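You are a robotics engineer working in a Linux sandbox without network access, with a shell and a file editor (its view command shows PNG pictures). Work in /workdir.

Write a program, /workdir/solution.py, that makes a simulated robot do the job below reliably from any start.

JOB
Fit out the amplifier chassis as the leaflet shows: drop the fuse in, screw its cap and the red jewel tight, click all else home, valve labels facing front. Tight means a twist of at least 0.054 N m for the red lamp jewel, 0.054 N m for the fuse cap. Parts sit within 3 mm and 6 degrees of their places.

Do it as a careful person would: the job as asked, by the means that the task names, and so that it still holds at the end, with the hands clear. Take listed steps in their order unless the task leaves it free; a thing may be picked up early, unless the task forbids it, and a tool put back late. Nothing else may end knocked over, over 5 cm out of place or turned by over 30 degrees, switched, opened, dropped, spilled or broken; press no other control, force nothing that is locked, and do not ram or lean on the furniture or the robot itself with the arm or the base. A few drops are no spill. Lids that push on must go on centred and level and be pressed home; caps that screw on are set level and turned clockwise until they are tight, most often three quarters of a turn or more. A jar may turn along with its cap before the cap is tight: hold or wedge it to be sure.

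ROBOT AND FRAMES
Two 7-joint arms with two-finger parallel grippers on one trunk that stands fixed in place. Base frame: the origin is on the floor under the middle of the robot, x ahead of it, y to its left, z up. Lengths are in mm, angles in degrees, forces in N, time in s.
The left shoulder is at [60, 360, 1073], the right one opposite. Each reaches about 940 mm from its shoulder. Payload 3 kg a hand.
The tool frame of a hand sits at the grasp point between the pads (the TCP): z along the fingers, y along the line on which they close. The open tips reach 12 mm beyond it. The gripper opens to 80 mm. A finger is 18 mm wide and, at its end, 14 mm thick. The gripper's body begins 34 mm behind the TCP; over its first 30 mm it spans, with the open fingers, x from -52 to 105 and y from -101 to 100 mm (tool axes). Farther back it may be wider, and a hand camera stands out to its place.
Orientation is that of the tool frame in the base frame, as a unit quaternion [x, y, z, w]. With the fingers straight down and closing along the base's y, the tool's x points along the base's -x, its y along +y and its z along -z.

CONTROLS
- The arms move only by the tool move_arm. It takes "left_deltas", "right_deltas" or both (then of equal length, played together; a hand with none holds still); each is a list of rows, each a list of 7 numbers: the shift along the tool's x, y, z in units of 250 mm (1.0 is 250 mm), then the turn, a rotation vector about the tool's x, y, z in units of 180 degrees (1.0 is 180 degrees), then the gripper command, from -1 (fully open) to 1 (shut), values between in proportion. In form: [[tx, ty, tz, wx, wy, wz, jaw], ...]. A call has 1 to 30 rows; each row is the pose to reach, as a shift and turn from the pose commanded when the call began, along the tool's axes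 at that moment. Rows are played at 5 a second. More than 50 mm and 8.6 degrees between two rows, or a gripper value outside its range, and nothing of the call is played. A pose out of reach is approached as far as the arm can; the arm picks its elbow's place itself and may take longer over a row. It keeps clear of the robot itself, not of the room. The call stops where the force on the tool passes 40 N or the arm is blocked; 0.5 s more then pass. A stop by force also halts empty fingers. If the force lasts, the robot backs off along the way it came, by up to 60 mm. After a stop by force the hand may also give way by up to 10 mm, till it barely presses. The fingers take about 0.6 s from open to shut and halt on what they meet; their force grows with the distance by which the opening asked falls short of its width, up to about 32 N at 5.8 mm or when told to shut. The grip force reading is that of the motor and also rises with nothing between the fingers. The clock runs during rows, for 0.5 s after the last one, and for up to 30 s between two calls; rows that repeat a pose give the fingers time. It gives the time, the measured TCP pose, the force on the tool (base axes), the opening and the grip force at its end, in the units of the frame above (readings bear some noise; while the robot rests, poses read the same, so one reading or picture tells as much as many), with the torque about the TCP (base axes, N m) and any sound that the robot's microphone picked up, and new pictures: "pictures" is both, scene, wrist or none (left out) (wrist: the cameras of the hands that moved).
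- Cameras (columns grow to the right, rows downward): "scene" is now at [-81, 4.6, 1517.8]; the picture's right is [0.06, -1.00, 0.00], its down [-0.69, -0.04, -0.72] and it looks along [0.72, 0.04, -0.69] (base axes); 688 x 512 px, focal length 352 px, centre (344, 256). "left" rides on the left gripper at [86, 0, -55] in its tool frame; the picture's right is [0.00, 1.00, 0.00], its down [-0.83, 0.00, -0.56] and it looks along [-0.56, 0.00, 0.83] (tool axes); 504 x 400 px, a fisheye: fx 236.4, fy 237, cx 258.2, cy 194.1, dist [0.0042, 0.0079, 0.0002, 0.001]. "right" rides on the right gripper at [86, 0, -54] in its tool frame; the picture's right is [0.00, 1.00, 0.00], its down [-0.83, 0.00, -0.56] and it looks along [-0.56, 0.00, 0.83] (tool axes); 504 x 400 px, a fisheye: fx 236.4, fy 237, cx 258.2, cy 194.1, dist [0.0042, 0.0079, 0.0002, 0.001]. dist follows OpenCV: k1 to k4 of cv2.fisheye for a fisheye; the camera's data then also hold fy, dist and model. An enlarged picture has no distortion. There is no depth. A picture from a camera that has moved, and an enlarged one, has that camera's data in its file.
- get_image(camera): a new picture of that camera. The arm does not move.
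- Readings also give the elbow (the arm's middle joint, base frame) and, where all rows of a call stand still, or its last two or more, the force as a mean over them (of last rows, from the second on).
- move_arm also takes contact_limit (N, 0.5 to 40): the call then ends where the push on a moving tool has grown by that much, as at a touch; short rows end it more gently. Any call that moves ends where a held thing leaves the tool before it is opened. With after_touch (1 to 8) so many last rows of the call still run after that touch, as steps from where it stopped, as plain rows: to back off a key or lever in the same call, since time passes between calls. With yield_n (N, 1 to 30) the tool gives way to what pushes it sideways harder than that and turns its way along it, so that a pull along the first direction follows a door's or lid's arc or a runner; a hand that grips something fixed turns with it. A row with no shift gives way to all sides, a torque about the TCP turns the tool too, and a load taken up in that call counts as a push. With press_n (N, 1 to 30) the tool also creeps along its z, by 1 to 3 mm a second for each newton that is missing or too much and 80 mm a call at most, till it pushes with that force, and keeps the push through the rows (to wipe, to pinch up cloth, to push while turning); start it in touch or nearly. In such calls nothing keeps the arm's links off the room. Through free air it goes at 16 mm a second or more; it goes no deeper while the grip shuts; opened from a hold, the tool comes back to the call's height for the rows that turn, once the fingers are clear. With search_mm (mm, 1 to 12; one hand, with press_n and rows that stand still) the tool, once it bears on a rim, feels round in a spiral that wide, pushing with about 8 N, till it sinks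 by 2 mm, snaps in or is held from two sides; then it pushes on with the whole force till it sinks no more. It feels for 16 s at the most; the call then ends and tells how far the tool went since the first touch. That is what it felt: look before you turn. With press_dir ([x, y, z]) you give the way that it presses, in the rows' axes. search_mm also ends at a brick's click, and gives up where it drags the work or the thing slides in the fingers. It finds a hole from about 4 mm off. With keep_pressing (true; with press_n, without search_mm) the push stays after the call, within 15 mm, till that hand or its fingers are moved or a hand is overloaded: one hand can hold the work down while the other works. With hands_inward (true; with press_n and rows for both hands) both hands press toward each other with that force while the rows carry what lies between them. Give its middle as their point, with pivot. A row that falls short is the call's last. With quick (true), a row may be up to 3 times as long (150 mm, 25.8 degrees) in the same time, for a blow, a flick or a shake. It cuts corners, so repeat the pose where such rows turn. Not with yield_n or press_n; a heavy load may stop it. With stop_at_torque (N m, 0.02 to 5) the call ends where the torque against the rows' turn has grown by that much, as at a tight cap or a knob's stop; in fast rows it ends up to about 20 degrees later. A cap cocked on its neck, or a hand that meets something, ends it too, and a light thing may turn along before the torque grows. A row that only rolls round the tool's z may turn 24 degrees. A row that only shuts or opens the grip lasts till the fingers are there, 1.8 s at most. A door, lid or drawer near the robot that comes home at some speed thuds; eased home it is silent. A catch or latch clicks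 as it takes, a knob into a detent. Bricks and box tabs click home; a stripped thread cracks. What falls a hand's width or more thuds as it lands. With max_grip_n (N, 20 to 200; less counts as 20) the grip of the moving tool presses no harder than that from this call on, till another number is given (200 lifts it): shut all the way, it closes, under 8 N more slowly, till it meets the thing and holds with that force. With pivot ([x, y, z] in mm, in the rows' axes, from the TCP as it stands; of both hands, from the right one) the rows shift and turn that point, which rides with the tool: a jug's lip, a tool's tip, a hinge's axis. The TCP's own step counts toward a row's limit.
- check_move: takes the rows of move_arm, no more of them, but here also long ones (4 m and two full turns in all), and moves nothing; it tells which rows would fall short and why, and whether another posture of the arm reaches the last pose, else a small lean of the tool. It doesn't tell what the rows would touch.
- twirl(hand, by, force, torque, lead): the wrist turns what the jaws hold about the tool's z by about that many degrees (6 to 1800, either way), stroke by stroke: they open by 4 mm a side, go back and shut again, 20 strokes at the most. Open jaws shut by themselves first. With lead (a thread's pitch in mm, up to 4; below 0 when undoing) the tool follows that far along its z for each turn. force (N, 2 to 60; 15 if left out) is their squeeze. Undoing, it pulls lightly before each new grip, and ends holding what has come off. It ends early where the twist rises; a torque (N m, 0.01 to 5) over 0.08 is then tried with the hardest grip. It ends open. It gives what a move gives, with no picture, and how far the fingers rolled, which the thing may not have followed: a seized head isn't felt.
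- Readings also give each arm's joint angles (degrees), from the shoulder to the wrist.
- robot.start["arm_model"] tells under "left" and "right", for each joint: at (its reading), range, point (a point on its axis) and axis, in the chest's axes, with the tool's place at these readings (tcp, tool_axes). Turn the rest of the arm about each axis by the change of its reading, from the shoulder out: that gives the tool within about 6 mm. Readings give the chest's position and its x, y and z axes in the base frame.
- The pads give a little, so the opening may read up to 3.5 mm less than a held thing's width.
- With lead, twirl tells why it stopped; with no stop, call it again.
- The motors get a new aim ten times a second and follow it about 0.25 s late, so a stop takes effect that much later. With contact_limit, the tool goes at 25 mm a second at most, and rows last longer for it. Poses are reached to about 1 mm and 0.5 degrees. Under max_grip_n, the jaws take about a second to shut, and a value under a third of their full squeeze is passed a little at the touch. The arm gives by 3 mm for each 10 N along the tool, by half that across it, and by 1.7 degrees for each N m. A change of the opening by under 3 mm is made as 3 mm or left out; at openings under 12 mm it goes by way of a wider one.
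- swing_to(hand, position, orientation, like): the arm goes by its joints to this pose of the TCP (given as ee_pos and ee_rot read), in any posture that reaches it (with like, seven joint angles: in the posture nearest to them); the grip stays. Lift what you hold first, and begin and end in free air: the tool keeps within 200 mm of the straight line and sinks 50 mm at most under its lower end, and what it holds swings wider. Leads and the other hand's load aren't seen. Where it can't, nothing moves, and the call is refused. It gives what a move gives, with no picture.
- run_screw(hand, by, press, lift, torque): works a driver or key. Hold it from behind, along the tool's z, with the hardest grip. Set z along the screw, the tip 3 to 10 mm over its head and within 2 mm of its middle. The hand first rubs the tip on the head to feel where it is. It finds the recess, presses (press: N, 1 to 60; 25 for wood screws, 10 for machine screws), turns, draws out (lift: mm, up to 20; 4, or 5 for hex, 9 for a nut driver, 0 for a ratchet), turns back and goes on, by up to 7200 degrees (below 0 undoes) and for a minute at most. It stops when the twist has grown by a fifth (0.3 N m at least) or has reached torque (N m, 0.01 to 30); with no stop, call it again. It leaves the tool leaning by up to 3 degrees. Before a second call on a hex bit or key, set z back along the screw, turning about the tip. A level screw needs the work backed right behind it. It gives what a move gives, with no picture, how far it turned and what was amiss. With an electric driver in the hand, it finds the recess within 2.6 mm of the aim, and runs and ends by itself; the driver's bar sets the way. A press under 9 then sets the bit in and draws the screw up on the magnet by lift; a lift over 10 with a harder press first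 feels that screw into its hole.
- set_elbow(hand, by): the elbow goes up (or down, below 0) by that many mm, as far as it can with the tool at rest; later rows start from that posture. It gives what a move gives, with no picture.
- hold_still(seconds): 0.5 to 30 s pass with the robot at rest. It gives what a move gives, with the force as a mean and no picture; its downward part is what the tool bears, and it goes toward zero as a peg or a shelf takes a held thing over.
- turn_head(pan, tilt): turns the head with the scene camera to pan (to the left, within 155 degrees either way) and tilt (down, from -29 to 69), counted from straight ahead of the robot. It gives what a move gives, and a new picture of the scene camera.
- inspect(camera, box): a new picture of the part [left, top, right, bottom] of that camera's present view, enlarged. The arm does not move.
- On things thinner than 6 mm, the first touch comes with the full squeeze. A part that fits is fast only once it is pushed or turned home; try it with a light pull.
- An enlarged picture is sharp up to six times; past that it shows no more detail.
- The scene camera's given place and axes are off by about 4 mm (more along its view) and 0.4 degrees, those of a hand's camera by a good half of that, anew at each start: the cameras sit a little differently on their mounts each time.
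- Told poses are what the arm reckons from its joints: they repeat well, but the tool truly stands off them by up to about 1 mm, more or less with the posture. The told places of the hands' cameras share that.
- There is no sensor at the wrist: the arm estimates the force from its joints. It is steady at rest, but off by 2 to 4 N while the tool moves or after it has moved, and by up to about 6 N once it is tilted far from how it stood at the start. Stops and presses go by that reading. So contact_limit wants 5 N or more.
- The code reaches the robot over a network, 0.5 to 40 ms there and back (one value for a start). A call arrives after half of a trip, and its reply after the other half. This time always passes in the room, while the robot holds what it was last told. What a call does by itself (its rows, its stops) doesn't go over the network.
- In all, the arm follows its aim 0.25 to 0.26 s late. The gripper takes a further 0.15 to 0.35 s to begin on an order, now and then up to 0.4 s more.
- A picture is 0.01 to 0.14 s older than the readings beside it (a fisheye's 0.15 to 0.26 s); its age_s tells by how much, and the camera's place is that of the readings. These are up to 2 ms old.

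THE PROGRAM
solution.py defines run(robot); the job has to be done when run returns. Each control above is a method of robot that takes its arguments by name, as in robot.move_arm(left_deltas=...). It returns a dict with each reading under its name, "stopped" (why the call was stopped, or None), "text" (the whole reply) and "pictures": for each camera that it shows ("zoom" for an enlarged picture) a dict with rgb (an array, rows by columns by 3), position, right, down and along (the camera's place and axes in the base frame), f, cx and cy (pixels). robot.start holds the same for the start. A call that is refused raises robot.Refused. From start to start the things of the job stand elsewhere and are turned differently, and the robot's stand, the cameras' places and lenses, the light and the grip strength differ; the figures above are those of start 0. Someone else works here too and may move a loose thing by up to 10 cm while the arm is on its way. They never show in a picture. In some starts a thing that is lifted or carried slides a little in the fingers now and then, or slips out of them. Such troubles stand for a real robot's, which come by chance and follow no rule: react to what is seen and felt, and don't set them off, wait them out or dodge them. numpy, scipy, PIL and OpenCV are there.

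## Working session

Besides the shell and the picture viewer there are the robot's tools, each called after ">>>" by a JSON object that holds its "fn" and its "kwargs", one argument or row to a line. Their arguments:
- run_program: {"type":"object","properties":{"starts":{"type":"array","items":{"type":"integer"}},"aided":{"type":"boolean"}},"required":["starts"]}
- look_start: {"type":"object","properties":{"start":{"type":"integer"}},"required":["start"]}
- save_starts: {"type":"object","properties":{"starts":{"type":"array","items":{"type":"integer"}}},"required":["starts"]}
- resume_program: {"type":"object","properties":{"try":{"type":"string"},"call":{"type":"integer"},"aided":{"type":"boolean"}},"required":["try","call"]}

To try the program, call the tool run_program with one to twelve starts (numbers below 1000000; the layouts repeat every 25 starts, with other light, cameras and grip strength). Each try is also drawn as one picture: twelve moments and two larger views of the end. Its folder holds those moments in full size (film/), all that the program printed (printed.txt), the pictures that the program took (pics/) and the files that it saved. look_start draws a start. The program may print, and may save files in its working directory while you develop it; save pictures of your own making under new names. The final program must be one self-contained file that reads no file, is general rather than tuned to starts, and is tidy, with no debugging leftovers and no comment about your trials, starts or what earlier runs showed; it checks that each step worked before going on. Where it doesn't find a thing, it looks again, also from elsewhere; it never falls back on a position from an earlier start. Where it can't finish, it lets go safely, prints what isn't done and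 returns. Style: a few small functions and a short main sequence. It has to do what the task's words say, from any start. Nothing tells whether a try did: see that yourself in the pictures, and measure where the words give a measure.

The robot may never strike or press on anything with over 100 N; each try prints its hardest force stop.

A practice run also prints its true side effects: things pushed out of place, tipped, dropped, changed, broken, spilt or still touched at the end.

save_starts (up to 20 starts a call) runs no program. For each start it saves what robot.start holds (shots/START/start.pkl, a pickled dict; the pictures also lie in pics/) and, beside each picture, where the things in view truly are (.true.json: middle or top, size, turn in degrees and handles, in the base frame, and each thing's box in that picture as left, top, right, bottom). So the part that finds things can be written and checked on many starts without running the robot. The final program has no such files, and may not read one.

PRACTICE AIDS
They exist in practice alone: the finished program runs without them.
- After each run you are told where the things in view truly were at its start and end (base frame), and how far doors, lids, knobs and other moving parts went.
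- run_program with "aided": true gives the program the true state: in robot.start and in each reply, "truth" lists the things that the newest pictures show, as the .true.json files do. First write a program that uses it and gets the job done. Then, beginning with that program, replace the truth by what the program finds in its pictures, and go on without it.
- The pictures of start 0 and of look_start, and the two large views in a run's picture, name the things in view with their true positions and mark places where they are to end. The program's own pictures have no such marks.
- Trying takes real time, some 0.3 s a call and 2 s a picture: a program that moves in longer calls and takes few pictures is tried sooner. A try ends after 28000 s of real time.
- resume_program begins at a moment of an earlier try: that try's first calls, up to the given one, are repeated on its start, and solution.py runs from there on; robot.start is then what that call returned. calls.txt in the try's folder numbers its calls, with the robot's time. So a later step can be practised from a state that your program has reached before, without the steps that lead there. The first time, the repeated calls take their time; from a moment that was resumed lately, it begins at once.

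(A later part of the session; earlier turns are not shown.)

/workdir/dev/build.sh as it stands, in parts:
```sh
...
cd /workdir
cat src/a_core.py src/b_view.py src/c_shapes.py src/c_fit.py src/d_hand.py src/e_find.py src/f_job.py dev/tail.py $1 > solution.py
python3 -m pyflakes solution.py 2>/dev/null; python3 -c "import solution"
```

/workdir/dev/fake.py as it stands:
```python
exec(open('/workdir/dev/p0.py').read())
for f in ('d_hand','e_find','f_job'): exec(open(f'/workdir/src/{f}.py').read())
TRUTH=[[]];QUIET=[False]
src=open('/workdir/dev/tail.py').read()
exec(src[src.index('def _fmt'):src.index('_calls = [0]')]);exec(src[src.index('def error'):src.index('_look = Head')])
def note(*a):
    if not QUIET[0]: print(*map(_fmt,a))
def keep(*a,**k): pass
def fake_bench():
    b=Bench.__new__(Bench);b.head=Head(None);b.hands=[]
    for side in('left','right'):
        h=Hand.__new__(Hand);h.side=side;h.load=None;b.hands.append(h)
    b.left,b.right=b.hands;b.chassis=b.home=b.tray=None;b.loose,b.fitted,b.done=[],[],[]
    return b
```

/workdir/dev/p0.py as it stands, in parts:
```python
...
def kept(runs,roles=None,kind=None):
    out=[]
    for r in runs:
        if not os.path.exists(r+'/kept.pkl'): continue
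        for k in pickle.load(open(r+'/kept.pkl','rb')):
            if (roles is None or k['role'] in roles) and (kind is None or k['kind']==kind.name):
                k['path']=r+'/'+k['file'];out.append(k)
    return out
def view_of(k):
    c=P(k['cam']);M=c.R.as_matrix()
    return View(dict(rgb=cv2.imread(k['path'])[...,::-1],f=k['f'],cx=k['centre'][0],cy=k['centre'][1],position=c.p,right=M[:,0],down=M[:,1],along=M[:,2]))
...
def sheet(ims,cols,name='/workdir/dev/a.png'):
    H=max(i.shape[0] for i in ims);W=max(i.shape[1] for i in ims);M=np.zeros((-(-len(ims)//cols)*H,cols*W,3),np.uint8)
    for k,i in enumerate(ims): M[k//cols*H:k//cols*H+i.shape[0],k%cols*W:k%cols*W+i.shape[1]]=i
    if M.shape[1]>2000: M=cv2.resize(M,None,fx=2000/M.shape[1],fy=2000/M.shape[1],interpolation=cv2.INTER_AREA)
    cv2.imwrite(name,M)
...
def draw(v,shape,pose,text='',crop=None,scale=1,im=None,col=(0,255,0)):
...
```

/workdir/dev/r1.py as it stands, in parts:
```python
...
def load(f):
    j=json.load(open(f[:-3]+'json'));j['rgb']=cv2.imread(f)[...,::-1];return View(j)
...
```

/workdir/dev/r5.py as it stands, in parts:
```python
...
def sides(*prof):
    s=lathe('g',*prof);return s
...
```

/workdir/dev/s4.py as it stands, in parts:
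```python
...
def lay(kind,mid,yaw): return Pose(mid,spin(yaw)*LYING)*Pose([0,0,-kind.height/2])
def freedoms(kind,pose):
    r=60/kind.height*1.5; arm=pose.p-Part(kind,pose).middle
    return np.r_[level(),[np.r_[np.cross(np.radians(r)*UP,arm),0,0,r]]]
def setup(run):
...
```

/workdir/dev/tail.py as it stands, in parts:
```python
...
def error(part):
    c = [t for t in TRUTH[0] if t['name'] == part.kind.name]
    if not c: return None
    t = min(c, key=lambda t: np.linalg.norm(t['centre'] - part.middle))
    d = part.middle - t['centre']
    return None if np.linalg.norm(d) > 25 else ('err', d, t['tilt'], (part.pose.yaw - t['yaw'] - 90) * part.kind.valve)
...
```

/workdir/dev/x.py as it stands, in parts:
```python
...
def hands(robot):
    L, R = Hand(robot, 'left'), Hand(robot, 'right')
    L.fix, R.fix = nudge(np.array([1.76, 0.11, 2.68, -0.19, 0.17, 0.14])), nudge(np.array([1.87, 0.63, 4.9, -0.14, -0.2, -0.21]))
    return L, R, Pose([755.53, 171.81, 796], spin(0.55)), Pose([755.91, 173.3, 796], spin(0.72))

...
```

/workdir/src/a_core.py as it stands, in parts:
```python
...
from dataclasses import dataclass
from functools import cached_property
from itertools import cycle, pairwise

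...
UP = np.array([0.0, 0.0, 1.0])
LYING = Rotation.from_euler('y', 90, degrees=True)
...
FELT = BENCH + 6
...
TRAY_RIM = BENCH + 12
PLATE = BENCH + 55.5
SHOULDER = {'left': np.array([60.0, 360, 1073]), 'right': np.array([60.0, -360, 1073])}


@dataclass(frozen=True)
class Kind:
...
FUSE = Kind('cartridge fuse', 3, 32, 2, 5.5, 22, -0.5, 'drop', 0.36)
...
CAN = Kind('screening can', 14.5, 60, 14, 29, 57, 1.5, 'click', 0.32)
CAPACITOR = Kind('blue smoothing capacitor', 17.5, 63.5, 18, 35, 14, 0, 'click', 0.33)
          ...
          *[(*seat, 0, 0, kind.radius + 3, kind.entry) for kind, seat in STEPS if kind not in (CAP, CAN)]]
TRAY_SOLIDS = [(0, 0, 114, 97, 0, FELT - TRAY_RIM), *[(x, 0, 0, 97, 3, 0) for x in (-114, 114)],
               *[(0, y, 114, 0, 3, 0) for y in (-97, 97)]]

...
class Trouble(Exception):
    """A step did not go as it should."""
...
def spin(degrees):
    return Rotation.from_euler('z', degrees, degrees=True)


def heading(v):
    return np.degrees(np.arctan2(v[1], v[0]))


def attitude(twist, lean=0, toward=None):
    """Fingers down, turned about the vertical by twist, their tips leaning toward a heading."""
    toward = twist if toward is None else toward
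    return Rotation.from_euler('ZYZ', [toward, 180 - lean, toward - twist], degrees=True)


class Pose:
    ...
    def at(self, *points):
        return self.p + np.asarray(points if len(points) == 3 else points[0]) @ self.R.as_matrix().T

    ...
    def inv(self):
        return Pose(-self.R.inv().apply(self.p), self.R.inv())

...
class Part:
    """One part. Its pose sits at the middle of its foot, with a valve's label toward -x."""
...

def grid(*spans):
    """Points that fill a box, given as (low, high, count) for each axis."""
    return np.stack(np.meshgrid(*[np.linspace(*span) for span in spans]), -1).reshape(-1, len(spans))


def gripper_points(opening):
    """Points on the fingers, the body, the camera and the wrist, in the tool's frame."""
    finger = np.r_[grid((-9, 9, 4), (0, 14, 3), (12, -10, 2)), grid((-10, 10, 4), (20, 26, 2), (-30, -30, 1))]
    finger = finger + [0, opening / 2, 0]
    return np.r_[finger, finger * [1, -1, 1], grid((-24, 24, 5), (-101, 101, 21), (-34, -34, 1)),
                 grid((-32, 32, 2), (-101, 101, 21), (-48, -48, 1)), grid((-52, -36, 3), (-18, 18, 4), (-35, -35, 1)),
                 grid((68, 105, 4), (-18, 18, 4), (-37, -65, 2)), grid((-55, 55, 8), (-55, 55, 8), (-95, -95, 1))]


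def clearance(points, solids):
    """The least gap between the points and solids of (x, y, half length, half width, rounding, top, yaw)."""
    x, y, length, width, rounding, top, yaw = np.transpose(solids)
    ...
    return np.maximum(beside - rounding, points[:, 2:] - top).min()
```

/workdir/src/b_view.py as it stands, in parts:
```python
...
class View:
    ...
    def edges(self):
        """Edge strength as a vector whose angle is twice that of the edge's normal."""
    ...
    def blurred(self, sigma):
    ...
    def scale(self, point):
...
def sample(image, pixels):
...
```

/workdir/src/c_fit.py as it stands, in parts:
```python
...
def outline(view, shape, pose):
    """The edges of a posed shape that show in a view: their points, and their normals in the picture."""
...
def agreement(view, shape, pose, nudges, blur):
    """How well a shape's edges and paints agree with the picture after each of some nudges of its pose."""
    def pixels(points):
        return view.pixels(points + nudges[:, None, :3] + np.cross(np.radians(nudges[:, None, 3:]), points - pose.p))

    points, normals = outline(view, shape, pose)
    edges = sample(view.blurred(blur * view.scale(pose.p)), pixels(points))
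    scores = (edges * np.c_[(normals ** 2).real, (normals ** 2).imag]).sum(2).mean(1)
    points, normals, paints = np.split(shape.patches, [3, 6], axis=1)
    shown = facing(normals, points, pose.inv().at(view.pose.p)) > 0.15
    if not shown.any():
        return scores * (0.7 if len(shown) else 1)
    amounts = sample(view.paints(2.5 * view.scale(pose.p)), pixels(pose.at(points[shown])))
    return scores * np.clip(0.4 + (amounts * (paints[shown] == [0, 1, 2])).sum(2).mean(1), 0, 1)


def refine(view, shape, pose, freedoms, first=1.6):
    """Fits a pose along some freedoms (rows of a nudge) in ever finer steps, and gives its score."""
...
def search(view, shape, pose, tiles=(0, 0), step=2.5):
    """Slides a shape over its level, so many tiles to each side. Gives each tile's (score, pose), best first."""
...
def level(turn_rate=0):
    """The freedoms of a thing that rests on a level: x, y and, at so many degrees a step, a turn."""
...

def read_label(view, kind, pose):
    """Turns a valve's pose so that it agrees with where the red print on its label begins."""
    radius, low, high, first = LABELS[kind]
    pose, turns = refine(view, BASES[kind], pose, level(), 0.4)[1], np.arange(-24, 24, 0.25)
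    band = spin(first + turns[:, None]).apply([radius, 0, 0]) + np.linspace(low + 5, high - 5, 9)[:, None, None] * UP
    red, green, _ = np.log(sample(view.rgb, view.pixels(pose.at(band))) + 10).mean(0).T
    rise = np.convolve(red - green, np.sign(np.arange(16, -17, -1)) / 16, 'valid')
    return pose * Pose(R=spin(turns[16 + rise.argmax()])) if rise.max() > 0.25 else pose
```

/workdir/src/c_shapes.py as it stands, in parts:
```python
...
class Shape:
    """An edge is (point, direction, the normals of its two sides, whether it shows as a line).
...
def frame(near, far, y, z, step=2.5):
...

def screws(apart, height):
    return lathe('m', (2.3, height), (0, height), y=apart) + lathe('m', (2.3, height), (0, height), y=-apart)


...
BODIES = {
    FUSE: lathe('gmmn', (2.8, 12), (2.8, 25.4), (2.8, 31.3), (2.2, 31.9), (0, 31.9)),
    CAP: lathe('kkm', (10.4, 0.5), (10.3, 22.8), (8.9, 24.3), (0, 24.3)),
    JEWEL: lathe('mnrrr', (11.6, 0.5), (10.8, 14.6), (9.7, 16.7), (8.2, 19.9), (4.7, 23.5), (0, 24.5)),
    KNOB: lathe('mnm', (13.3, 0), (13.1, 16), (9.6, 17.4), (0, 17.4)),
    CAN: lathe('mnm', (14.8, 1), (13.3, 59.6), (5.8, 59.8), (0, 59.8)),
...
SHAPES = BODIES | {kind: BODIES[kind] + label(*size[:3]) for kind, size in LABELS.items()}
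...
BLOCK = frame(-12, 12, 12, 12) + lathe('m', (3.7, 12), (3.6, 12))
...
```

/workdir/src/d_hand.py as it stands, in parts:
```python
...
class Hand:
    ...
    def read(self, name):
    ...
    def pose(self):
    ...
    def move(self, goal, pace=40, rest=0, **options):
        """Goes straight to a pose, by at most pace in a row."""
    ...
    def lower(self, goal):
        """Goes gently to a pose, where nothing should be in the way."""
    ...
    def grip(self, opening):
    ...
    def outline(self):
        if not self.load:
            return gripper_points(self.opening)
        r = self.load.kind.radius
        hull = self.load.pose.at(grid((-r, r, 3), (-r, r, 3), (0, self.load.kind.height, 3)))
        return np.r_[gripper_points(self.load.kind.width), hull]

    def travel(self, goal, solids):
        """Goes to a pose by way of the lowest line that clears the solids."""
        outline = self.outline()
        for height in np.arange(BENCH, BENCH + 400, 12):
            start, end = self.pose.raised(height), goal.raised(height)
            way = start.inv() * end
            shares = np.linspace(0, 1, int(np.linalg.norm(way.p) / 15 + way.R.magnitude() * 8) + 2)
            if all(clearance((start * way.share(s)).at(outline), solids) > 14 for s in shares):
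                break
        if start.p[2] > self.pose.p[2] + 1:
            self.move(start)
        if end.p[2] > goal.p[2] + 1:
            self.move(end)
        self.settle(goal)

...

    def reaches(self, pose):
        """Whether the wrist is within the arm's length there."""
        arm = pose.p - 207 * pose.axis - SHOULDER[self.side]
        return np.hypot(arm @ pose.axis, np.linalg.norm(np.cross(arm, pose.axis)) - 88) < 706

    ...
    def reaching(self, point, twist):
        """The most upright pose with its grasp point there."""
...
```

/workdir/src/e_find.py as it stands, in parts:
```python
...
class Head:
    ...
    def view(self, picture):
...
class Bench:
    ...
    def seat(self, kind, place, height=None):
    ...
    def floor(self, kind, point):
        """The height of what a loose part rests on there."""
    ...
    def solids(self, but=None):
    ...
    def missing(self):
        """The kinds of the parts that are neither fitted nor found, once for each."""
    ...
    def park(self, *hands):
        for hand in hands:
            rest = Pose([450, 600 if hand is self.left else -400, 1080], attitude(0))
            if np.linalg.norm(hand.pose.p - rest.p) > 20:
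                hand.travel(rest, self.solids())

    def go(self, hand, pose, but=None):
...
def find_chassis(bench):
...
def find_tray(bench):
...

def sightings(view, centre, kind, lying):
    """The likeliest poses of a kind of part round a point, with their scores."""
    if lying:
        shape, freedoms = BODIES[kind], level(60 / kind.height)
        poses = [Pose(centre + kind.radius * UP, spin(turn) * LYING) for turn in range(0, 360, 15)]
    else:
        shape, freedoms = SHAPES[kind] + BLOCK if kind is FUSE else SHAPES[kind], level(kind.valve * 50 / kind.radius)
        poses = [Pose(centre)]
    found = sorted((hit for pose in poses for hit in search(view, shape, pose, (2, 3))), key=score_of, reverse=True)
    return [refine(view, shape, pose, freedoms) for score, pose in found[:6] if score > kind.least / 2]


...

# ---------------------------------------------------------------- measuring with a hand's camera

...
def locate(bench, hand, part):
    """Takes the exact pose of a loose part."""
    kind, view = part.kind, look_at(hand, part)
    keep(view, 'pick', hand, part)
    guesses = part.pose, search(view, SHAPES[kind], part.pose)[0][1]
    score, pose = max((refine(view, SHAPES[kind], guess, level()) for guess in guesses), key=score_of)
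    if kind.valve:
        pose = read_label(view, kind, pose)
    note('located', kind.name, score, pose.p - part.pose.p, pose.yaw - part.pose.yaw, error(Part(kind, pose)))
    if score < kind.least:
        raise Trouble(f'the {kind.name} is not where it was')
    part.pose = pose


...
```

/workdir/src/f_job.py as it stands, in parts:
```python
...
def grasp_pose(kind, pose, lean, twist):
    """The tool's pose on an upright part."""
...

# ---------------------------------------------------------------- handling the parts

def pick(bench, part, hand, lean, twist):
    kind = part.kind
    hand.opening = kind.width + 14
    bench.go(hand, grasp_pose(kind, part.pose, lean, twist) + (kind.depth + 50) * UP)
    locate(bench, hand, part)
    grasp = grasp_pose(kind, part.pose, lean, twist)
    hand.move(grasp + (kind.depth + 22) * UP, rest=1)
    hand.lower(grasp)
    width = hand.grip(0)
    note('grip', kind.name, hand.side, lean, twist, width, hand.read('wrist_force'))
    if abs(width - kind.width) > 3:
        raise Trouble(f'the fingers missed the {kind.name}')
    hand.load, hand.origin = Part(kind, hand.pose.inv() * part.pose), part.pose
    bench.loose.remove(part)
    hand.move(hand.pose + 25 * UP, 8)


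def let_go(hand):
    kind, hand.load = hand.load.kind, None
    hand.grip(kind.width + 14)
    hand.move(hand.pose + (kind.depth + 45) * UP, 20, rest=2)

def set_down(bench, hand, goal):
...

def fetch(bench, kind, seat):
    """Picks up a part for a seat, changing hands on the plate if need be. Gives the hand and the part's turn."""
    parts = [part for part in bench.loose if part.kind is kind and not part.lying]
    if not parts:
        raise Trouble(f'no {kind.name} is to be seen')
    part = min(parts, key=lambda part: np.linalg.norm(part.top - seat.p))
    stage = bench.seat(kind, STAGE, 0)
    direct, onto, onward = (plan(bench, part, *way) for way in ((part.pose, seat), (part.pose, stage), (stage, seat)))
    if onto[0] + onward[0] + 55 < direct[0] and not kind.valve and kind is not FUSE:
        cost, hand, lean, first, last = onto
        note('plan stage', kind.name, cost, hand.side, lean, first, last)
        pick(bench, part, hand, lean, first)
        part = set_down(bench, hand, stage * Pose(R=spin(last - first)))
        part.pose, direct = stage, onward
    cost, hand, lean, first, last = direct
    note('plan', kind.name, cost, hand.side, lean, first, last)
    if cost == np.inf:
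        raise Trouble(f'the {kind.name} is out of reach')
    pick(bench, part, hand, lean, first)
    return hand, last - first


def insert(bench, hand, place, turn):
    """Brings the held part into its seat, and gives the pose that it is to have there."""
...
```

```bash
cd /workdir && export OMP_NUM_THREADS=1 && cat > dev/s5.py <<'EOF'
exec(open('/workdir/dev/s4.py').read().split("if __name__")[0])
def quarters(view,shape,pose,kind):
    pts,n=outline(view,shape,pose)
    e=(sample(view.blurred(.7*view.scale(pose.p)),view.pixels(pts[None]))[0]*np.c_[(n**2).real,(n**2).imag]).sum(1)
    l=pose.inv().at(pts); h=kind.height
    side=l@np.cross(UP,pose.inv().at(view.pose.p))>0
    g=np.where(l[:,2]<2,0,np.where(l[:,2]>h-2,1,2+side))
    return np.array([e[g==i].mean() for i in range(4)])
def free(b,part):
    axis=part.pose.at(grid((0,0,1),(0,0,1),(0,part.kind.height,3)))
    sight=b.head.whole.pose.p-part.middle
    rays=axis[:,None]+np.arange(0,200,4)[:,None]*sight/np.linalg.norm(sight)
    l=b.home.inv().at(part.middle)
    return clearance(rays.reshape(-1,3),b.solids()[1:])>part.kind.radius*.6 and -300<l[0]<250 and abs(l[1])<560
ims=[]
for run in sorted(glob.glob('/workdir/runs/038_start*'))[:3]:
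    b=setup(run); K=[k for k in kept([run],['cell']) if tuple(k['size'])==(125,165,110)]
    true=np.array([905,-119,755] if run[-2:] in('t6','31') else [562,-222,755]); found=[]; t=time.time()
    for k in K:
        v=view_of(k); c=k['centre3']; b.head.whole=v
        if c[0]<420: continue
        hits=sorted((h for turn in range(0,180,10) for h in search(v,BODIES[CAN],lay(CAN,c+CAN.radius*UP,turn),(2,3))),key=score_of,reverse=True)
        ok=[]
        for s,p in hits[:200]:
            part=Part(CAN,p)
            if abs(b.floor(CAN,part.middle)-c[2])<10 and free(b,part) and all(np.linalg.norm(q.middle-part.middle)>20 for q in ok): ok.append(part)
            if len(ok)==5: break
        for part in ok:
            s,p=max((refine(v,BODIES[CAN],q,freedoms(CAN,q)) for q in (part.pose,lay(CAN,part.middle,heading(part.pose.axis)+180))),key=score_of); found.append((s,quarters(v,BODIES[CAN],p,CAN),Part(CAN,p),v))
    print(run,len(K),time.time()-t,b.home.p)
    for s,q,part,v in sorted(found,key=lambda f:-f[0]-np.linalg.norm(f[2].middle-true).__lt__(20))[:8]: 
        print('  %.2f '%s,(q*100).round(),part.middle,round(heading(part.pose.axis)),'TRUE'*bool(np.linalg.norm(part.middle-true)<20)); ims.append(draw(v,BODIES[CAN],part.pose,crop=240))
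sheet(ims,8)
EOF
python3 dev/s5.py
```

```text
/workdir/runs/038_start12 18 21.30840277671814 [819.7 225.  795.5]
  0.49  [21. 47. 42. 70.] [ 552.5 -220.4  760.5] -83 TRUE
  0.42  [-1. 34. 20. 94.] [1040.9  348.4  760.5] 68 
  0.39  [-9. 68. 10. 57.] [692.5  42.5 810. ] -92 
  0.38  [-4. 63. -9. 71.] [641.   42.3 810. ] -92 
  0.37  [-24.  60.  73.  14.] [727.1  42.5 810. ] -89 
  0.37  [-5. 36.  1. 90.] [1051.7  146.6  760.5] 87 
  0.33  [-7.  5. 25. 91.] [601.4 555.3 760.5] 84 
  0.33  [-6. 75. 25. -1.] [1030.9   37.5  760.5] 91 
/workdir/runs/038_start31 18 19.267101526260376 [820.5 220.  795.5]
  0.39  [39. 24. 64. 55.] [ 894.7 -117.   760.5] 98 TRUE
  0.52  [-9. 81. 65. 14.] [647.9  45.9 810. ] -88 
  0.42  [-2. 32. 22. 93.] [1035.7  347.3  760.5] 68 
  0.40  [73. -9. 84. -5.] [1024.1   98.8  760.5] 92 
  0.40  [-6. 67. 10. 56.] [688.5  39.7 810. ] -91 
  0.39  [-7. 48. 82.  1.] [1046.8  110.7  760.5] -87 
  0.38  [ 9. 37.  3. 82.] [ 617.9 -231.9  760.5] -1 
  0.37  [-5. 34.  1. 91.] [1047.2  148.   760.5] 87 
/workdir/runs/038_start37 18 18.724982738494873 [820.6 223.6 795.5]
  0.52  [24. 47. 44. 76.] [ 559.5 -220.8  760.5] -82 TRUE
  0.44  [-9. 53. 85.  1.] [1053.1  110.7  760.5] -87 
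  0.43  [ 1. 34. 21. 94.] [1038.   349.1  760.5] 69 
  0.40  [70. -9. 87. -5.] [1029.8   98.8  760.5] 93 
  0.40  [-11.  67.  14.  56.] [699.6  41.3 810. ] -91 
  0.39  [-13.  56.  -2.  87.] [639.8  41.2 810. ] -91 
  0.38  [-7. 14. 30. 93.] [1030.3  326.6  760.5] 69 
  0.37  [-7. 19. 23. 91.] [599.3 618.1 760.5] 85 
```

View /workdir/dev/a.png

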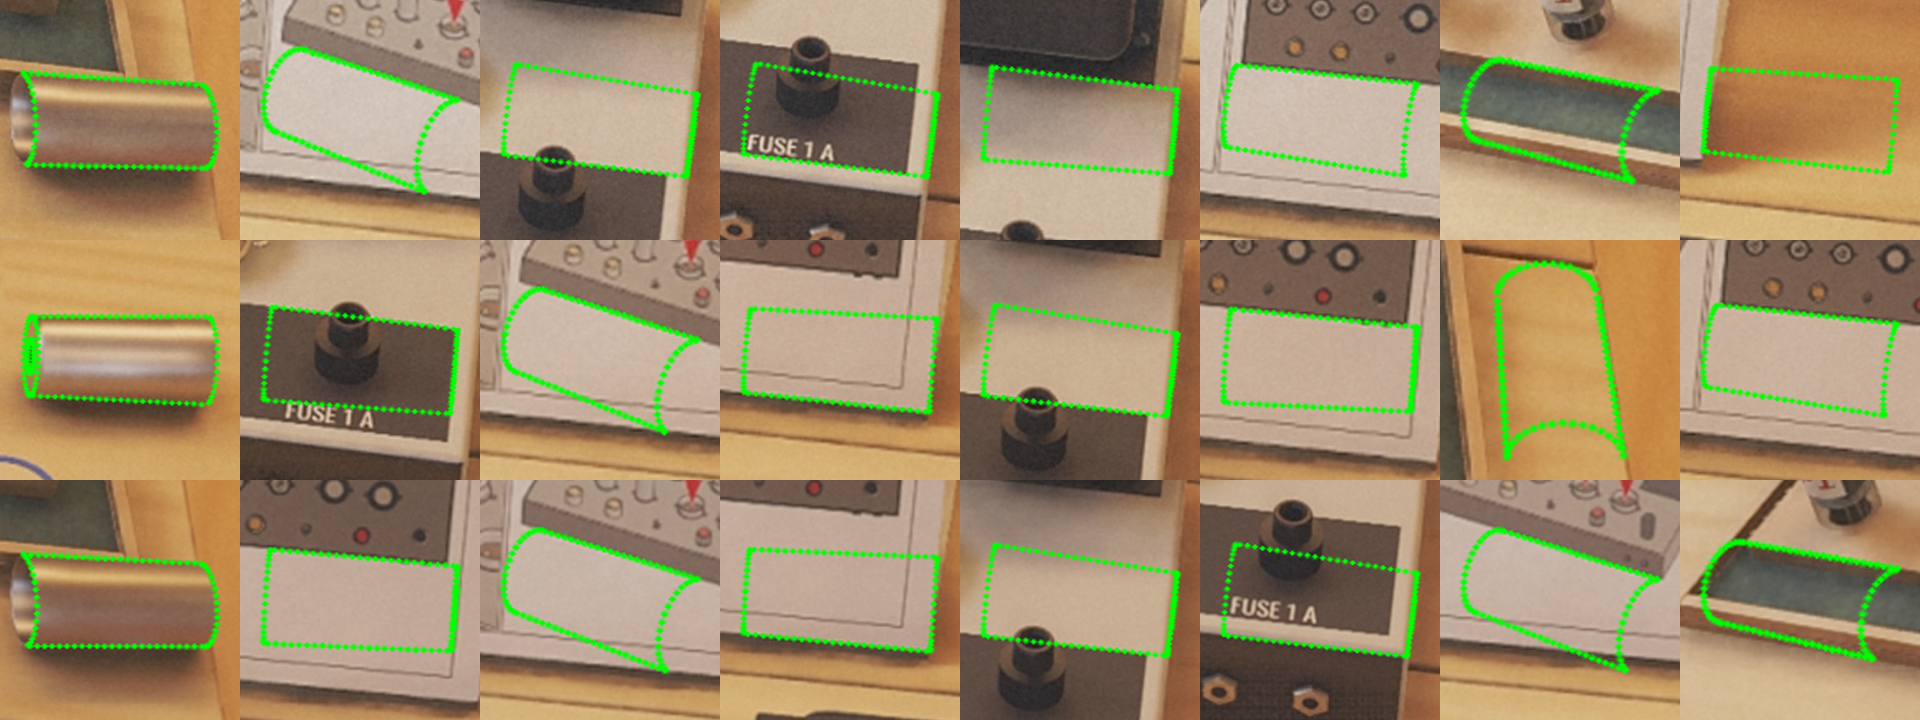

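```bash
cd /workdir && python3 - <<'EOF'
import re
def sub(path, old, new, count=1):
    s=open(path).read(); assert old in s, (path, old[:60]); open(path,'w').write(s.replace(old,new,count))
# core
sub('src/a_core.py','''def grid(*spans):''','''def laid(kind, middle, bearing):
    """The pose of a part that lies with its top toward a bearing."""
    return Pose(middle, spin(bearing) * LYING) * Pose(-kind.height / 2 * UP)


def hull(kind):
    return grid((-kind.radius, kind.radius, 3), (-kind.radius, kind.radius, 3), (0, kind.height, 3))


def grid(*spans):''')
sub('src/a_core.py','''grid((-55, 55, 8), (-55, 55, 8), (-95, -95, 1))]''','''grid((-55, 55, 6), (-55, 55, 6), (-95, -170, 3))]''')
sub('src/a_core.py','''TRAY_SOLIDS = [(0, 0, 114, 97, 0, FELT - TRAY_RIM), *[(x, 0, 0, 97, 3, 0) for x in (-114, 114)],
               *[(0, y, 114, 0, 3, 0) for y in (-97, 97)]]''','''# Solids on the tray, from the middle of its rim: felt, fuse block, rims.
TRAY_SOLIDS = [(0, 0, 114, 97, 0, FELT - TRAY_RIM), (-76, -62, 12, 12, 0, 6),
               *[(x, 0, 0, 97, 3, 0) for x in (-114, 114)], *[(0, y, 114, 0, 3, 0) for y in (-97, 97)]]''')
sub('src/a_core.py','''SHOULDER = {'left': np.array([60.0, 360, 1073]), 'right': np.array([60.0, -360, 1073])}
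''','''SHOULDER = {'left': np.array([60.0, 360, 1073]), 'right': np.array([60.0, -360, 1073])}
REST = {'left': np.array([450.0, 600, 1080]), 'right': np.array([450.0, -400, 1080])}
MID_TWIST = {'left': -45, 'right': 45}  # the middle of the wrist's range
''')
# shapes
sub('src/c_shapes.py','''def screws(''','''def sides(shape):
    """A lying body's two ends and two flanks, each as a shape of its own."""
    _, y, z = shape.edges[:, :3].T
    side = np.select([z < z.min() + 0.1, z > z.max() - 0.3, y > 0], [0, 1, 2], 3)
    return [Shape(shape.edges[side == k], shape.patches) for k in range(4)]


def screws(''')
sub('src/c_shapes.py','''SKIRT =''','''FALLEN = {kind: sides(BODIES[kind]) for kind in (CAN, CAPACITOR)}
SKIRT =''')
# fit
sub('src/c_fit.py','''    """How well a shape's edges and paints agree with the picture after each of some nudges of its pose."""
''','''    """How well a shape's edges and paints agree with the picture after each of some nudges of its pose.
    Of a list of shapes, the one that agrees least counts."""
    if isinstance(shape, list):
        return np.min([agreement(view, side, pose, nudges, blur) for side in shape], 0)

''')
sub('src/c_fit.py','''def read_label(''','''def refine_lying(view, shape, kind, pose):
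    """Fits a lying part, with its top at either end."""
    middle, fits = Part(kind, pose).middle, []
    for turn in (0, 180):
        guess = laid(kind, middle, heading(pose.axis) + turn)
        swivel = np.r_[np.cross(np.radians(1.5) * UP, guess.p - middle), 0, 0, 1.5]
        fits.append(refine(view, shape, guess, [*level(), swivel]))
    return max(fits, key=score_of)


def read_label(''')
# hand
sub('src/d_hand.py','''        r = self.load.kind.radius
        hull = self.load.pose.at(grid((-r, r, 3), (-r, r, 3), (0, self.load.kind.height, 3)))
        return np.r_[gripper_points(self.load.kind.width), hull]
''','''        return np.r_[gripper_points(self.read('opening')), self.load.pose.at(hull(self.load.kind))]
''')
sub('src/d_hand.py','''        outline = self.outline()
        for height''','''        rolls, rest = np.array([self.roll(self.pose), self.roll(goal)]), REST[self.side]
        if np.ptp(rolls) > 165:
            self.travel(Pose(rest, attitude(self.bearing(rest) + MID_TWIST[self.side] + rolls.mean())), solids)
        outline = self.outline()
        for height''')
sub('src/d_hand.py','''    def reaches(self, pose):
        """Whether the wrist is within the arm's length there."""
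        arm = pose.p - 207 * pose.axis - SHOULDER[self.side]
''','''    def roll(self, pose):
        """How far the wrist is turned from the middle of its range."""
        x, y, _, _ = pose.R.as_quat()
        twist = 2 * heading([y, -x]) - self.bearing(pose.at(0, 0, -207))
        return (twist - MID_TWIST[self.side] + 180) % 360 - 180

    def reaches(self, pose):
        """Whether the wrist is within the arm's length there."""
        arm = pose.at(0, 0, -207) - SHOULDER[self.side]
''')
# find
s=open('src/e_find.py').read()
s=s.replace("rest = Pose([450, 600 if hand is self.left else -400, 1080], attitude(0))","rest = Pose(REST[hand.side], attitude(0))")
a=s.index('def sightings('); b=s.index('# ---------------------------------------------------------------- measuring with')
s=s[:a]+'''def standing(view, centre, kind):
    """The likeliest poses of an upright part round a point, with scores from 1 up for what counts as seen."""
    shape = SHAPES[kind] + BLOCK if kind is FUSE else SHAPES[kind]
    hits = [pose for score, pose in search(view, shape, Pose(centre), (2, 3))[:6] if score > kind.least / 2]
    fits = [refine(view, shape, pose, level(kind.valve * 50 / kind.radius)) for pose in hits]
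    return [(score / kind.least, pose) for score, pose in fits]


def fallen(view, centre, kind):
    """The same for a part that lies on its side."""
    if kind not in FALLEN:
        return []
    poses = [laid(kind, centre + kind.radius * UP, turn) for turn in range(0, 180, 10)]
    hits = sorted((hit for pose in poses for hit in search(view, FALLEN[kind], pose, (2, 3))), key=score_of)
    fits = [refine_lying(view, FALLEN[kind], kind, pose) for _, pose in hits[-4:]]
    return [(score / 0.17, pose) for score, pose in fits]


def sightings(bench, views, finder):
    """Where the missing parts may be, as (score, part, the camera's place)."""
    for (centre, view), kind in product(views, bench.missing()):
        for score, pose in finder(view, centre, kind):
            part, eye = Part(kind, pose), view.pose.p
            rise = bench.floor(kind, part.middle) + part.lying * kind.radius - pose.p[2]
            if abs(rise) < 10:
                yield score, Part(kind, pose + (eye - part.middle) * rise / (eye - part.middle)[2]), eye


def adopt(bench, seen, least):
    """Adds sighted parts to the loose ones, the clearest first, unless something known is in or before their place."""
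    for score, part, eye in sorted(seen, key=score_of, reverse=True):
        if score > least and part.kind in bench.missing():
            ray = part.top + np.arange(0, 200, 4)[:, None] * (eye - part.top) / np.linalg.norm(eye - part.top)
            if clearance(np.r_[[part.middle], ray], bench.solids()) > -3:
                bench.loose.append(part)
                note('   found', part.kind.name, score, part.pose.p, part.pose.yaw, part.lying, error(part))


def look_down(bench, centre):
    """A picture of a stretch of the bench from the nearer hand."""
    hand = bench.left if centre[1] > bench.home.p[1] - 200 else bench.right
    bench.go(hand, hand.reaching(centre + [-60, 0, 270], hand.bearing(centre)))
    view = hand.look(centre, 420)
    keep(view, 'cell', centre3=centre, size=(0,))
    return view


def survey(bench):
    """Finds the chassis, the tray and every part that is not fitted yet, with the head and then with the hands."""
    def from_head(centre):
        return bench.head.look(centre, 125, 165, 110)

    chassis = find_chassis(bench)
    if np.linalg.norm(chassis.p - bench.chassis.p) > 8:
        bench.chassis = chassis
    bench.tray, bench.loose, seen = find_tray(bench) or bench.tray, [], []
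    front = bench.home.at(grid((-230, -30, 2), (-420, 420, 4), (FELT - PLATE, 0, 1)))
    rest = np.r_[bench.home.at(grid((170, 170, 1), (-420, 420, 2), (FELT - PLATE, 0, 1))),
                 bench.chassis.at(grid((0, 0, 1), (-100, 100, 2), (0, 0, 1)))]
    for centres, look in ((front, from_head), (rest, from_head), (front, partial(look_down, bench))):
        views = [(centre, look(centre)) for centre in centres if bench.missing()]
        for finder in (standing, fallen):
            seen += sightings(bench, views, finder)
            adopt(bench, seen, 1.25)
    adopt(bench, seen, 1)
    note('survey', len(bench.loose), [k.name for k in bench.missing()])


'''+s[b:]
s=s.replace('''    guesses = part.pose, search(view, SHAPES[kind], part.pose)[0][1]
    score, pose = max((refine(view, SHAPES[kind], guess, level()) for guess in guesses), key=score_of)
''','''    shape = SHAPES[kind]
    guesses = part.pose, search(view, shape, part.pose)[0][1]
    score, pose = max((refine_lying(view, shape, kind, guess) if part.lying else refine(view, shape, guess, level())
                       for guess in guesses), key=score_of)
''')
open('src/e_find.py','w').write(s)
sub('src/a_core.py','from functools import cached_property\nfrom itertools import cycle, pairwise','from functools import cached_property, partial\nfrom itertools import pairwise, product')
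# job
sub('src/f_job.py','''# ---------------------------------------------------------------- handling the parts

def pick(bench, part, hand, lean, twist):
    kind = part.kind
    hand.opening = kind.width + 14
    bench.go(hand, grasp_pose(kind, part.pose, lean, twist) + (kind.depth + 50) * UP)
    locate(bench, hand, part)
    grasp = grasp_pose(kind, part.pose, lean, twist)
    hand.move(grasp + (kind.depth + 22) * UP, rest=1)
    hand.lower(grasp)
    width = hand.grip(0)
    note('grip', kind.name, hand.side, lean, twist, width, hand.read('wrist_force'))
    if abs(width - kind.width) > 3:
        raise Trouble(f'the fingers missed the {kind.name}')
    hand.load, hand.origin = Part(kind, hand.pose.inv() * part.pose), part.pose
    bench.loose.remove(part)
    hand.move(hand.pose + 25 * UP, 8)


def let_go(hand):
    kind, hand.load = hand.load.kind, None
    hand.grip(kind.width + 14)
''','''def span(kind, hold):
    """The width of a part between the pads, for a pose of the tool in the part's frame."""
    return kind.height if abs(hold.R.apply([0, 1, 0])[2]) > 0.7 else kind.width


def room(bench, part, pose, hold):
    """The gap, up to 15 mm, round the right hand with a part in this pose. It is negative where the hand can't get."""
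    hand, tool, solids = bench.right, pose * hold, bench.solids(part)
    points, body = tool.at(gripper_points(span(part.kind, hold) + 14)), pose.at(hull(part.kind))
    floor = body[:, 2].min() + 1
    if not hand.reaches(tool) or abs(hand.roll(tool)) > 150 or points[:, 2].min() < floor:
        return -1
    return min(clearance(np.r_[points, body], solids[solids[:, 5] > floor]), 15)


def plan_raising(bench, part):
    """A hold on a lying part and a pose on the tray to bring it to: upright, or else lying handier for that."""
    kind, gap = part.kind, partial(room, bench, part)
    spots = bench.tray.at(grid((-70, 50, 7), (-60, 60, 7), (FELT - TRAY_RIM, 0, 1)))
    hold = raising = Pose([-3, 0, kind.height - 14], LYING.inv() * attitude(180, 22))
    if gap(part.pose, raising) > 2:
        goals = [(15, Pose(spot, spin(turn))) for spot in spots for turn in (90, 105)]
    else:
        tools = [Pose(part.middle, attitude(heading(part.pose.axis) + turn, lean, bench.right.bearing(part.middle)))
                 * Pose([0, 0, -8 if turn % 180 else -4]) for lean in range(0, 49, 6) for turn in (0, 180, 90, 270)]
        hold = max((part.pose.inv() * tool for tool in tools), key=lambda hold: min(gap(part.pose, hold), 4))
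        poses = [laid(kind, spot + kind.radius * UP, turn) for spot in spots for turn in range(0, 360, 20)]
        goals = [(gap(pose, raising), pose) for pose in poses]
    best, goal = max(((min(later, gap(pose, hold)), pose) for later, pose in goals if later > 0), key=score_of)
    note('raising', best, gap(part.pose, hold), part.pose * hold, goal * hold)
    if min(best, gap(part.pose, hold)) < 2:
        raise Trouble(f'there is no room to stand the {kind.name} up')
    return hold, goal


# ---------------------------------------------------------------- handling the parts

def take(bench, hand, part, hold):
    """Comes down on a part, grips it and lifts it off."""
    kind, grasp = part.kind, part.pose * hold
    hand.move(grasp + (kind.depth + 22) * UP, rest=1)
    hand.lower(grasp)
    width = hand.grip(0)
    note('grip', kind.name, hand.side, width, hand.read('wrist_force'))
    if abs(width - span(kind, hold)) > 3:
        raise Trouble(f'the fingers missed the {kind.name}')
    hand.load, hand.origin = Part(kind, hand.pose.inv() * part.pose), part.pose
    bench.loose.remove(part)
    hand.move(hand.pose + 25 * UP, 8)


def pick(bench, part, hand, lean, twist):
    hold = grasp_pose(part.kind, Pose(), lean, twist)
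    hand.opening = part.kind.width + 14
    bench.go(hand, part.pose * hold + (part.kind.depth + 50) * UP)
    locate(bench, hand, part)
    take(bench, hand, part, hold)


def let_go(hand):
    kind, width, hand.load = hand.load.kind, span(hand.load.kind, hand.load.pose.inv()), None
    hand.grip(width + 14)
''')
sub('src/f_job.py','''def fetch(bench, kind, seat):
    """Picks up a part for a seat, changing hands on the plate if need be. Gives the hand and the part's turn."""
    parts = [part for part in bench.loose if part.kind is kind and not part.lying]
    if not parts:
        raise Trouble(f'no {kind.name} is to be seen')
    part = min(parts, key=lambda part: np.linalg.norm(part.top - seat.p))
''','''def stand_up(bench, part):
    """Sets a lying part upright on the tray, if need be by way of a handier place."""
    hand = bench.right
    for _ in range(3):
        bearing = hand.bearing(part.middle)
        twist = (heading(part.pose.axis) - bearing + 90) % 180 - 90 + bearing
        hand.opening = 80
        bench.go(hand, hand.reaching(part.middle + spin(twist).apply([-35, 0, 130]), twist))
        locate(bench, hand, part)
        hold, goal = plan_raising(bench, part)
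        hand.opening = span(part.kind, hold) + 14
        bench.go(hand, part.pose * hold + 60 * UP)
        take(bench, hand, part, hold)
        part = set_down(bench, hand, goal)
        if not part.lying:
            return part
    raise Trouble(f'the {part.kind.name} does not come upright')


def fetch(bench, kind, seat):
    """Picks up a part for a seat, changing hands on the plate if need be. Gives the hand and the part's turn."""
    parts = [part for part in bench.loose if part.kind is kind]
    if not parts:
        raise Trouble(f'no {kind.name} is to be seen')
    part = min(parts, key=lambda part: (part.lying, np.linalg.norm(part.top - seat.p)))
    if part.lying:
        part = stand_up(bench, part)
''')
EOF
dev/build.sh; python3 - <<'EOF'
import json,glob,numpy as np,sys
sys.path.insert(0,'/workdir')
from scipy.spatial.transform import Rotation as R
for st in range(25):
    T={}
    for f in glob.glob(f'/workdir/shots/{st}/pics/*.true.json'):
        for t in json.load(open(f))['things']: T[t['name']]=t
    if 'cartridge fuse' in T and 'chassis parts tray' in T:
        a,b=T['cartridge fuse'],T['chassis parts tray']
        print(st,R.from_euler('z',-(b['yaw']+90),degrees=True).apply(np.subtract(a['centre'],b['centre'])).round())
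    print(st,[k for k in T if 'block' in k or 'holder' in k],end='')
EOF
```

```text
0 []1 []2 []3 []4 []5 []6 []7 []8 []9 []10 []11 []12 []13 []14 []15 []16 []17 []18 []19 []20 []21 []22 []23 []24 []
```

```bash
cd /workdir; ls; wc -l src/*.py dev/tail.py; cat dev/build.sh; cat src/a_core.py
```

```text
__pycache__
dev
notes.txt
old
pics
runs
shots
solution.py
src
start0
  181 src/a_core.py
  111 src/b_view.py
   86 src/c_fit.py
  114 src/c_shapes.py
  122 src/d_hand.py
  222 src/e_find.py
  401 src/f_job.py
   51 dev/tail.py
 1288 total
#!/bin/bash
cd /workdir
cat src/a_core.py src/b_view.py src/c_shapes.py src/c_fit.py src/d_hand.py src/e_find.py src/f_job.py dev/tail.py $1 > solution.py
python3 -m pyflakes solution.py 2>/dev/null; python3 -c "import solution"
"""Fits out the valve amplifier chassis. Lengths are in mm, angles in degrees, forces in N."""
from collections import Counter
from contextlib import suppress
from dataclasses import dataclass
from functools import cached_property, partial
from itertools import pairwise, product

import cv2
import numpy as np
from scipy.optimize import least_squares
from scipy.spatial.transform import Rotation

UP = np.array([0.0, 0.0, 1.0])
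LYING = Rotation.from_euler('y', 90, degrees=True)
BENCH = 740.0
FELT = BENCH + 6
RACK = BENCH + 8
TRAY_RIM = BENCH + 12
PLATE = BENCH + 55.5
SHOULDER = {'left': np.array([60.0, 360, 1073]), 'right': np.array([60.0, -360, 1073])}
REST = {'left': np.array([450.0, 600, 1080]), 'right': np.array([450.0, -400, 1080])}
MID_TWIST = {'left': -45, 'right': 45}  # the middle of the wrist's range


@dataclass(frozen=True)
class Kind:
    """A sort of part. Heights of its foot are counted from the chassis plate."""
    name: str
    radius: float
    height: float
    depth: float  # of the grasp point under the top
    width: float  # between the pads
    entry: float  # foot height at which it meets its seat
    home: float  # foot height when fitted
    fit: str
    least: float  # score from which it counts as seen
    valve: bool = False


FUSE = Kind('cartridge fuse', 3, 32, 2, 5.5, 22, -0.5, 'drop', 0.36)
CAP = Kind('fuse cap', 10.5, 24, 1, 20, 31.5, 11.5, 'screw', 0.44)
JEWEL = Kind('red lamp jewel', 11.5, 23.5, 3, 22, 20, 2.5, 'screw', 0.3)
KNOB = Kind('amplifier knob', 13.5, 17, -3.5, 26, 13, 1.5, 'click', 0.41)
SMALL = Kind('small valve', 10.5, 56.5, 18, 20, 15, 0.5, 'click', 0.21, True)
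CAN = Kind('screening can', 14.5, 60, 14, 29, 57, 1.5, 'click', 0.32)
CAPACITOR = Kind('blue smoothing capacitor', 17.5, 63.5, 18, 35, 14, 0, 'click', 0.33)
RECTIFIER = Kind('rectifier valve', 22, 121, 18, 38, 14.5, 0.5, 'click', 0.25, True)
BLACK = Kind('black based valve', 16.5, 108.5, 22, 30, 14.5, 0.5, 'click', 0.28, True)

# The leaflet's steps with their seats, from the middle of the plate: x to the back, y to the left.
HOLDER, TONE = (-68, -168), (-72, 68)
STEPS = [(FUSE, HOLDER), (CAP, HOLDER), (JEWEL, (-75, -85)), (KNOB, TONE), (KNOB, (-72, 135)),
         *[(kind, (-12, y)) for kind in (SMALL, CAN) for y in (38, 103, 168)],
         (CAPACITOR, (-12, -40)), (CAPACITOR, (-16, -110)),
         (RECTIFIER, (62, -66)), (BLACK, (62, 10)), (BLACK, (62, 82))]
STAGE = (-26, -170)

# Solids on the chassis as (x, y, half length, half width, rounding, top): plate, transformers, switch, seats.
SOLIDS = [(0, 0, 105, 210, 0, 0), (69, 167, 25, 35, 0, 61), (63, -160, 31, 42, 0, 72), (-72, -5, 0, 0, 7, 24),
          *[(*seat, 0, 0, kind.radius + 3, kind.entry) for kind, seat in STEPS if kind not in (CAP, CAN)]]
# Solids on the tray, from the middle of its rim: felt, fuse block, rims.
TRAY_SOLIDS = [(0, 0, 114, 97, 0, FELT - TRAY_RIM), (-76, -62, 12, 12, 0, 6),
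               *[(x, 0, 0, 97, 3, 0) for x in (-114, 114)], *[(0, y, 114, 0, 3, 0) for y in (-97, 97)]]

# Marks printed on the plate: a red triangle before each valve socket, a ring of dots round each knob.
TRIANGLES = np.array([(-32.65, 165.45), (-32.65, 101.45), (-32.65, 37.4), (35.4, 80.75), (35.4, 9.8), (35.4, -65.1)])
DOTS = np.array([(-69.9 + 18.15 * np.cos(a), y + 18.15 * np.sin(a))
                 for y in (133, 67) for a in np.radians(np.linspace(-131.25, 131.25, 11))])
MARKS = np.c_[np.r_[TRIANGLES, DOTS], np.zeros(28)]


class Trouble(Exception):
    """A step did not go as it should."""


# ---------------------------------------------------------------- geometry

def spin(degrees):
    return Rotation.from_euler('z', degrees, degrees=True)


def heading(v):
    return np.degrees(np.arctan2(v[1], v[0]))


def attitude(twist, lean=0, toward=None):
    """Fingers down, turned about the vertical by twist, their tips leaning toward a heading."""
    toward = twist if toward is None else toward
    return Rotation.from_euler('ZYZ', [toward, 180 - lean, toward - twist], degrees=True)


class Pose:
    def __init__(self, p=(0, 0, 0), R=Rotation.identity()):
        self.p, self.R = np.array(p, float), R

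    def at(self, *points):
        return self.p + np.asarray(points if len(points) == 3 else points[0]) @ self.R.as_matrix().T

    def __mul__(self, other):
        return Pose(self.at(other.p), self.R * other.R)

    def __add__(self, shift):
        return Pose(self.p + shift, self.R)

    def inv(self):
        return Pose(-self.R.inv().apply(self.p), self.R.inv())

    def share(self, part):
        return Pose(self.p * part, Rotation.from_rotvec(self.R.as_rotvec() * part))

    def raised(self, z):
        return self + max(z - self.p[2], 0) * UP

    @property
    def axis(self):
        return self.R.apply(UP)

    @property
    def yaw(self):
        return heading(self.R.apply([1, 0, 0]))


def nudge(x):
    return Pose(x[:3], Rotation.from_rotvec(x[3:6], degrees=True))


@dataclass(eq=False)
class Part:
    """One part. Its pose sits at the middle of its foot, with a valve's label toward -x."""
    kind: Kind
    pose: Pose

    @property
    def top(self):
        return self.pose.at(0, 0, self.kind.height)

    @property
    def middle(self):
        return self.pose.at(0, 0, self.kind.height / 2)

    @property
    def lying(self):
        return self.pose.axis[2] < 0.5

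    @property
    def solid(self):
        run = self.top - self.pose.p
        top = max(self.top[2], self.pose.p[2]) + self.kind.radius * np.hypot(*self.pose.axis[:2])
        return (*self.middle[:2], np.hypot(*run[:2]) / 2, 0, self.kind.radius, top, heading(run))


def laid(kind, middle, bearing):
    """The pose of a part that lies with its top toward a bearing."""
    return Pose(middle, spin(bearing) * LYING) * Pose(-kind.height / 2 * UP)


def hull(kind):
    return grid((-kind.radius, kind.radius, 3), (-kind.radius, kind.radius, 3), (0, kind.height, 3))


def grid(*spans):
    """Points that fill a box, given as (low, high, count) for each axis."""
    return np.stack(np.meshgrid(*[np.linspace(*span) for span in spans]), -1).reshape(-1, len(spans))


def gripper_points(opening):
    """Points on the fingers, the body, the camera and the wrist, in the tool's frame."""
    finger = np.r_[grid((-9, 9, 4), (0, 14, 3), (12, -10, 2)), grid((-10, 10, 4), (20, 26, 2), (-30, -30, 1))]
    finger = finger + [0, opening / 2, 0]
    return np.r_[finger, finger * [1, -1, 1], grid((-24, 24, 5), (-101, 101, 21), (-34, -34, 1)),
                 grid((-32, 32, 2), (-101, 101, 21), (-48, -48, 1)), grid((-52, -36, 3), (-18, 18, 4), (-35, -35, 1)),
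                 grid((68, 105, 4), (-18, 18, 4), (-37, -65, 2)), grid((-55, 55, 6), (-55, 55, 6), (-95, -170, 3))]


def clearance(points, solids):
    """The least gap between the points and solids of (x, y, half length, half width, rounding, top, yaw)."""
    x, y, length, width, rounding, top, yaw = np.transpose(solids)
    local = ((points[:, :2] @ [1, 1j])[:, None] - x - 1j * y) * np.exp(-1j * np.radians(yaw))
    along, across = abs(local.real) - length, abs(local.imag) - width
    beside = np.hypot(np.maximum(along, 0), np.maximum(across, 0)) + np.minimum(np.maximum(along, across), 0)
    return np.maximum(beside - rounding, points[:, 2:] - top).min()
```

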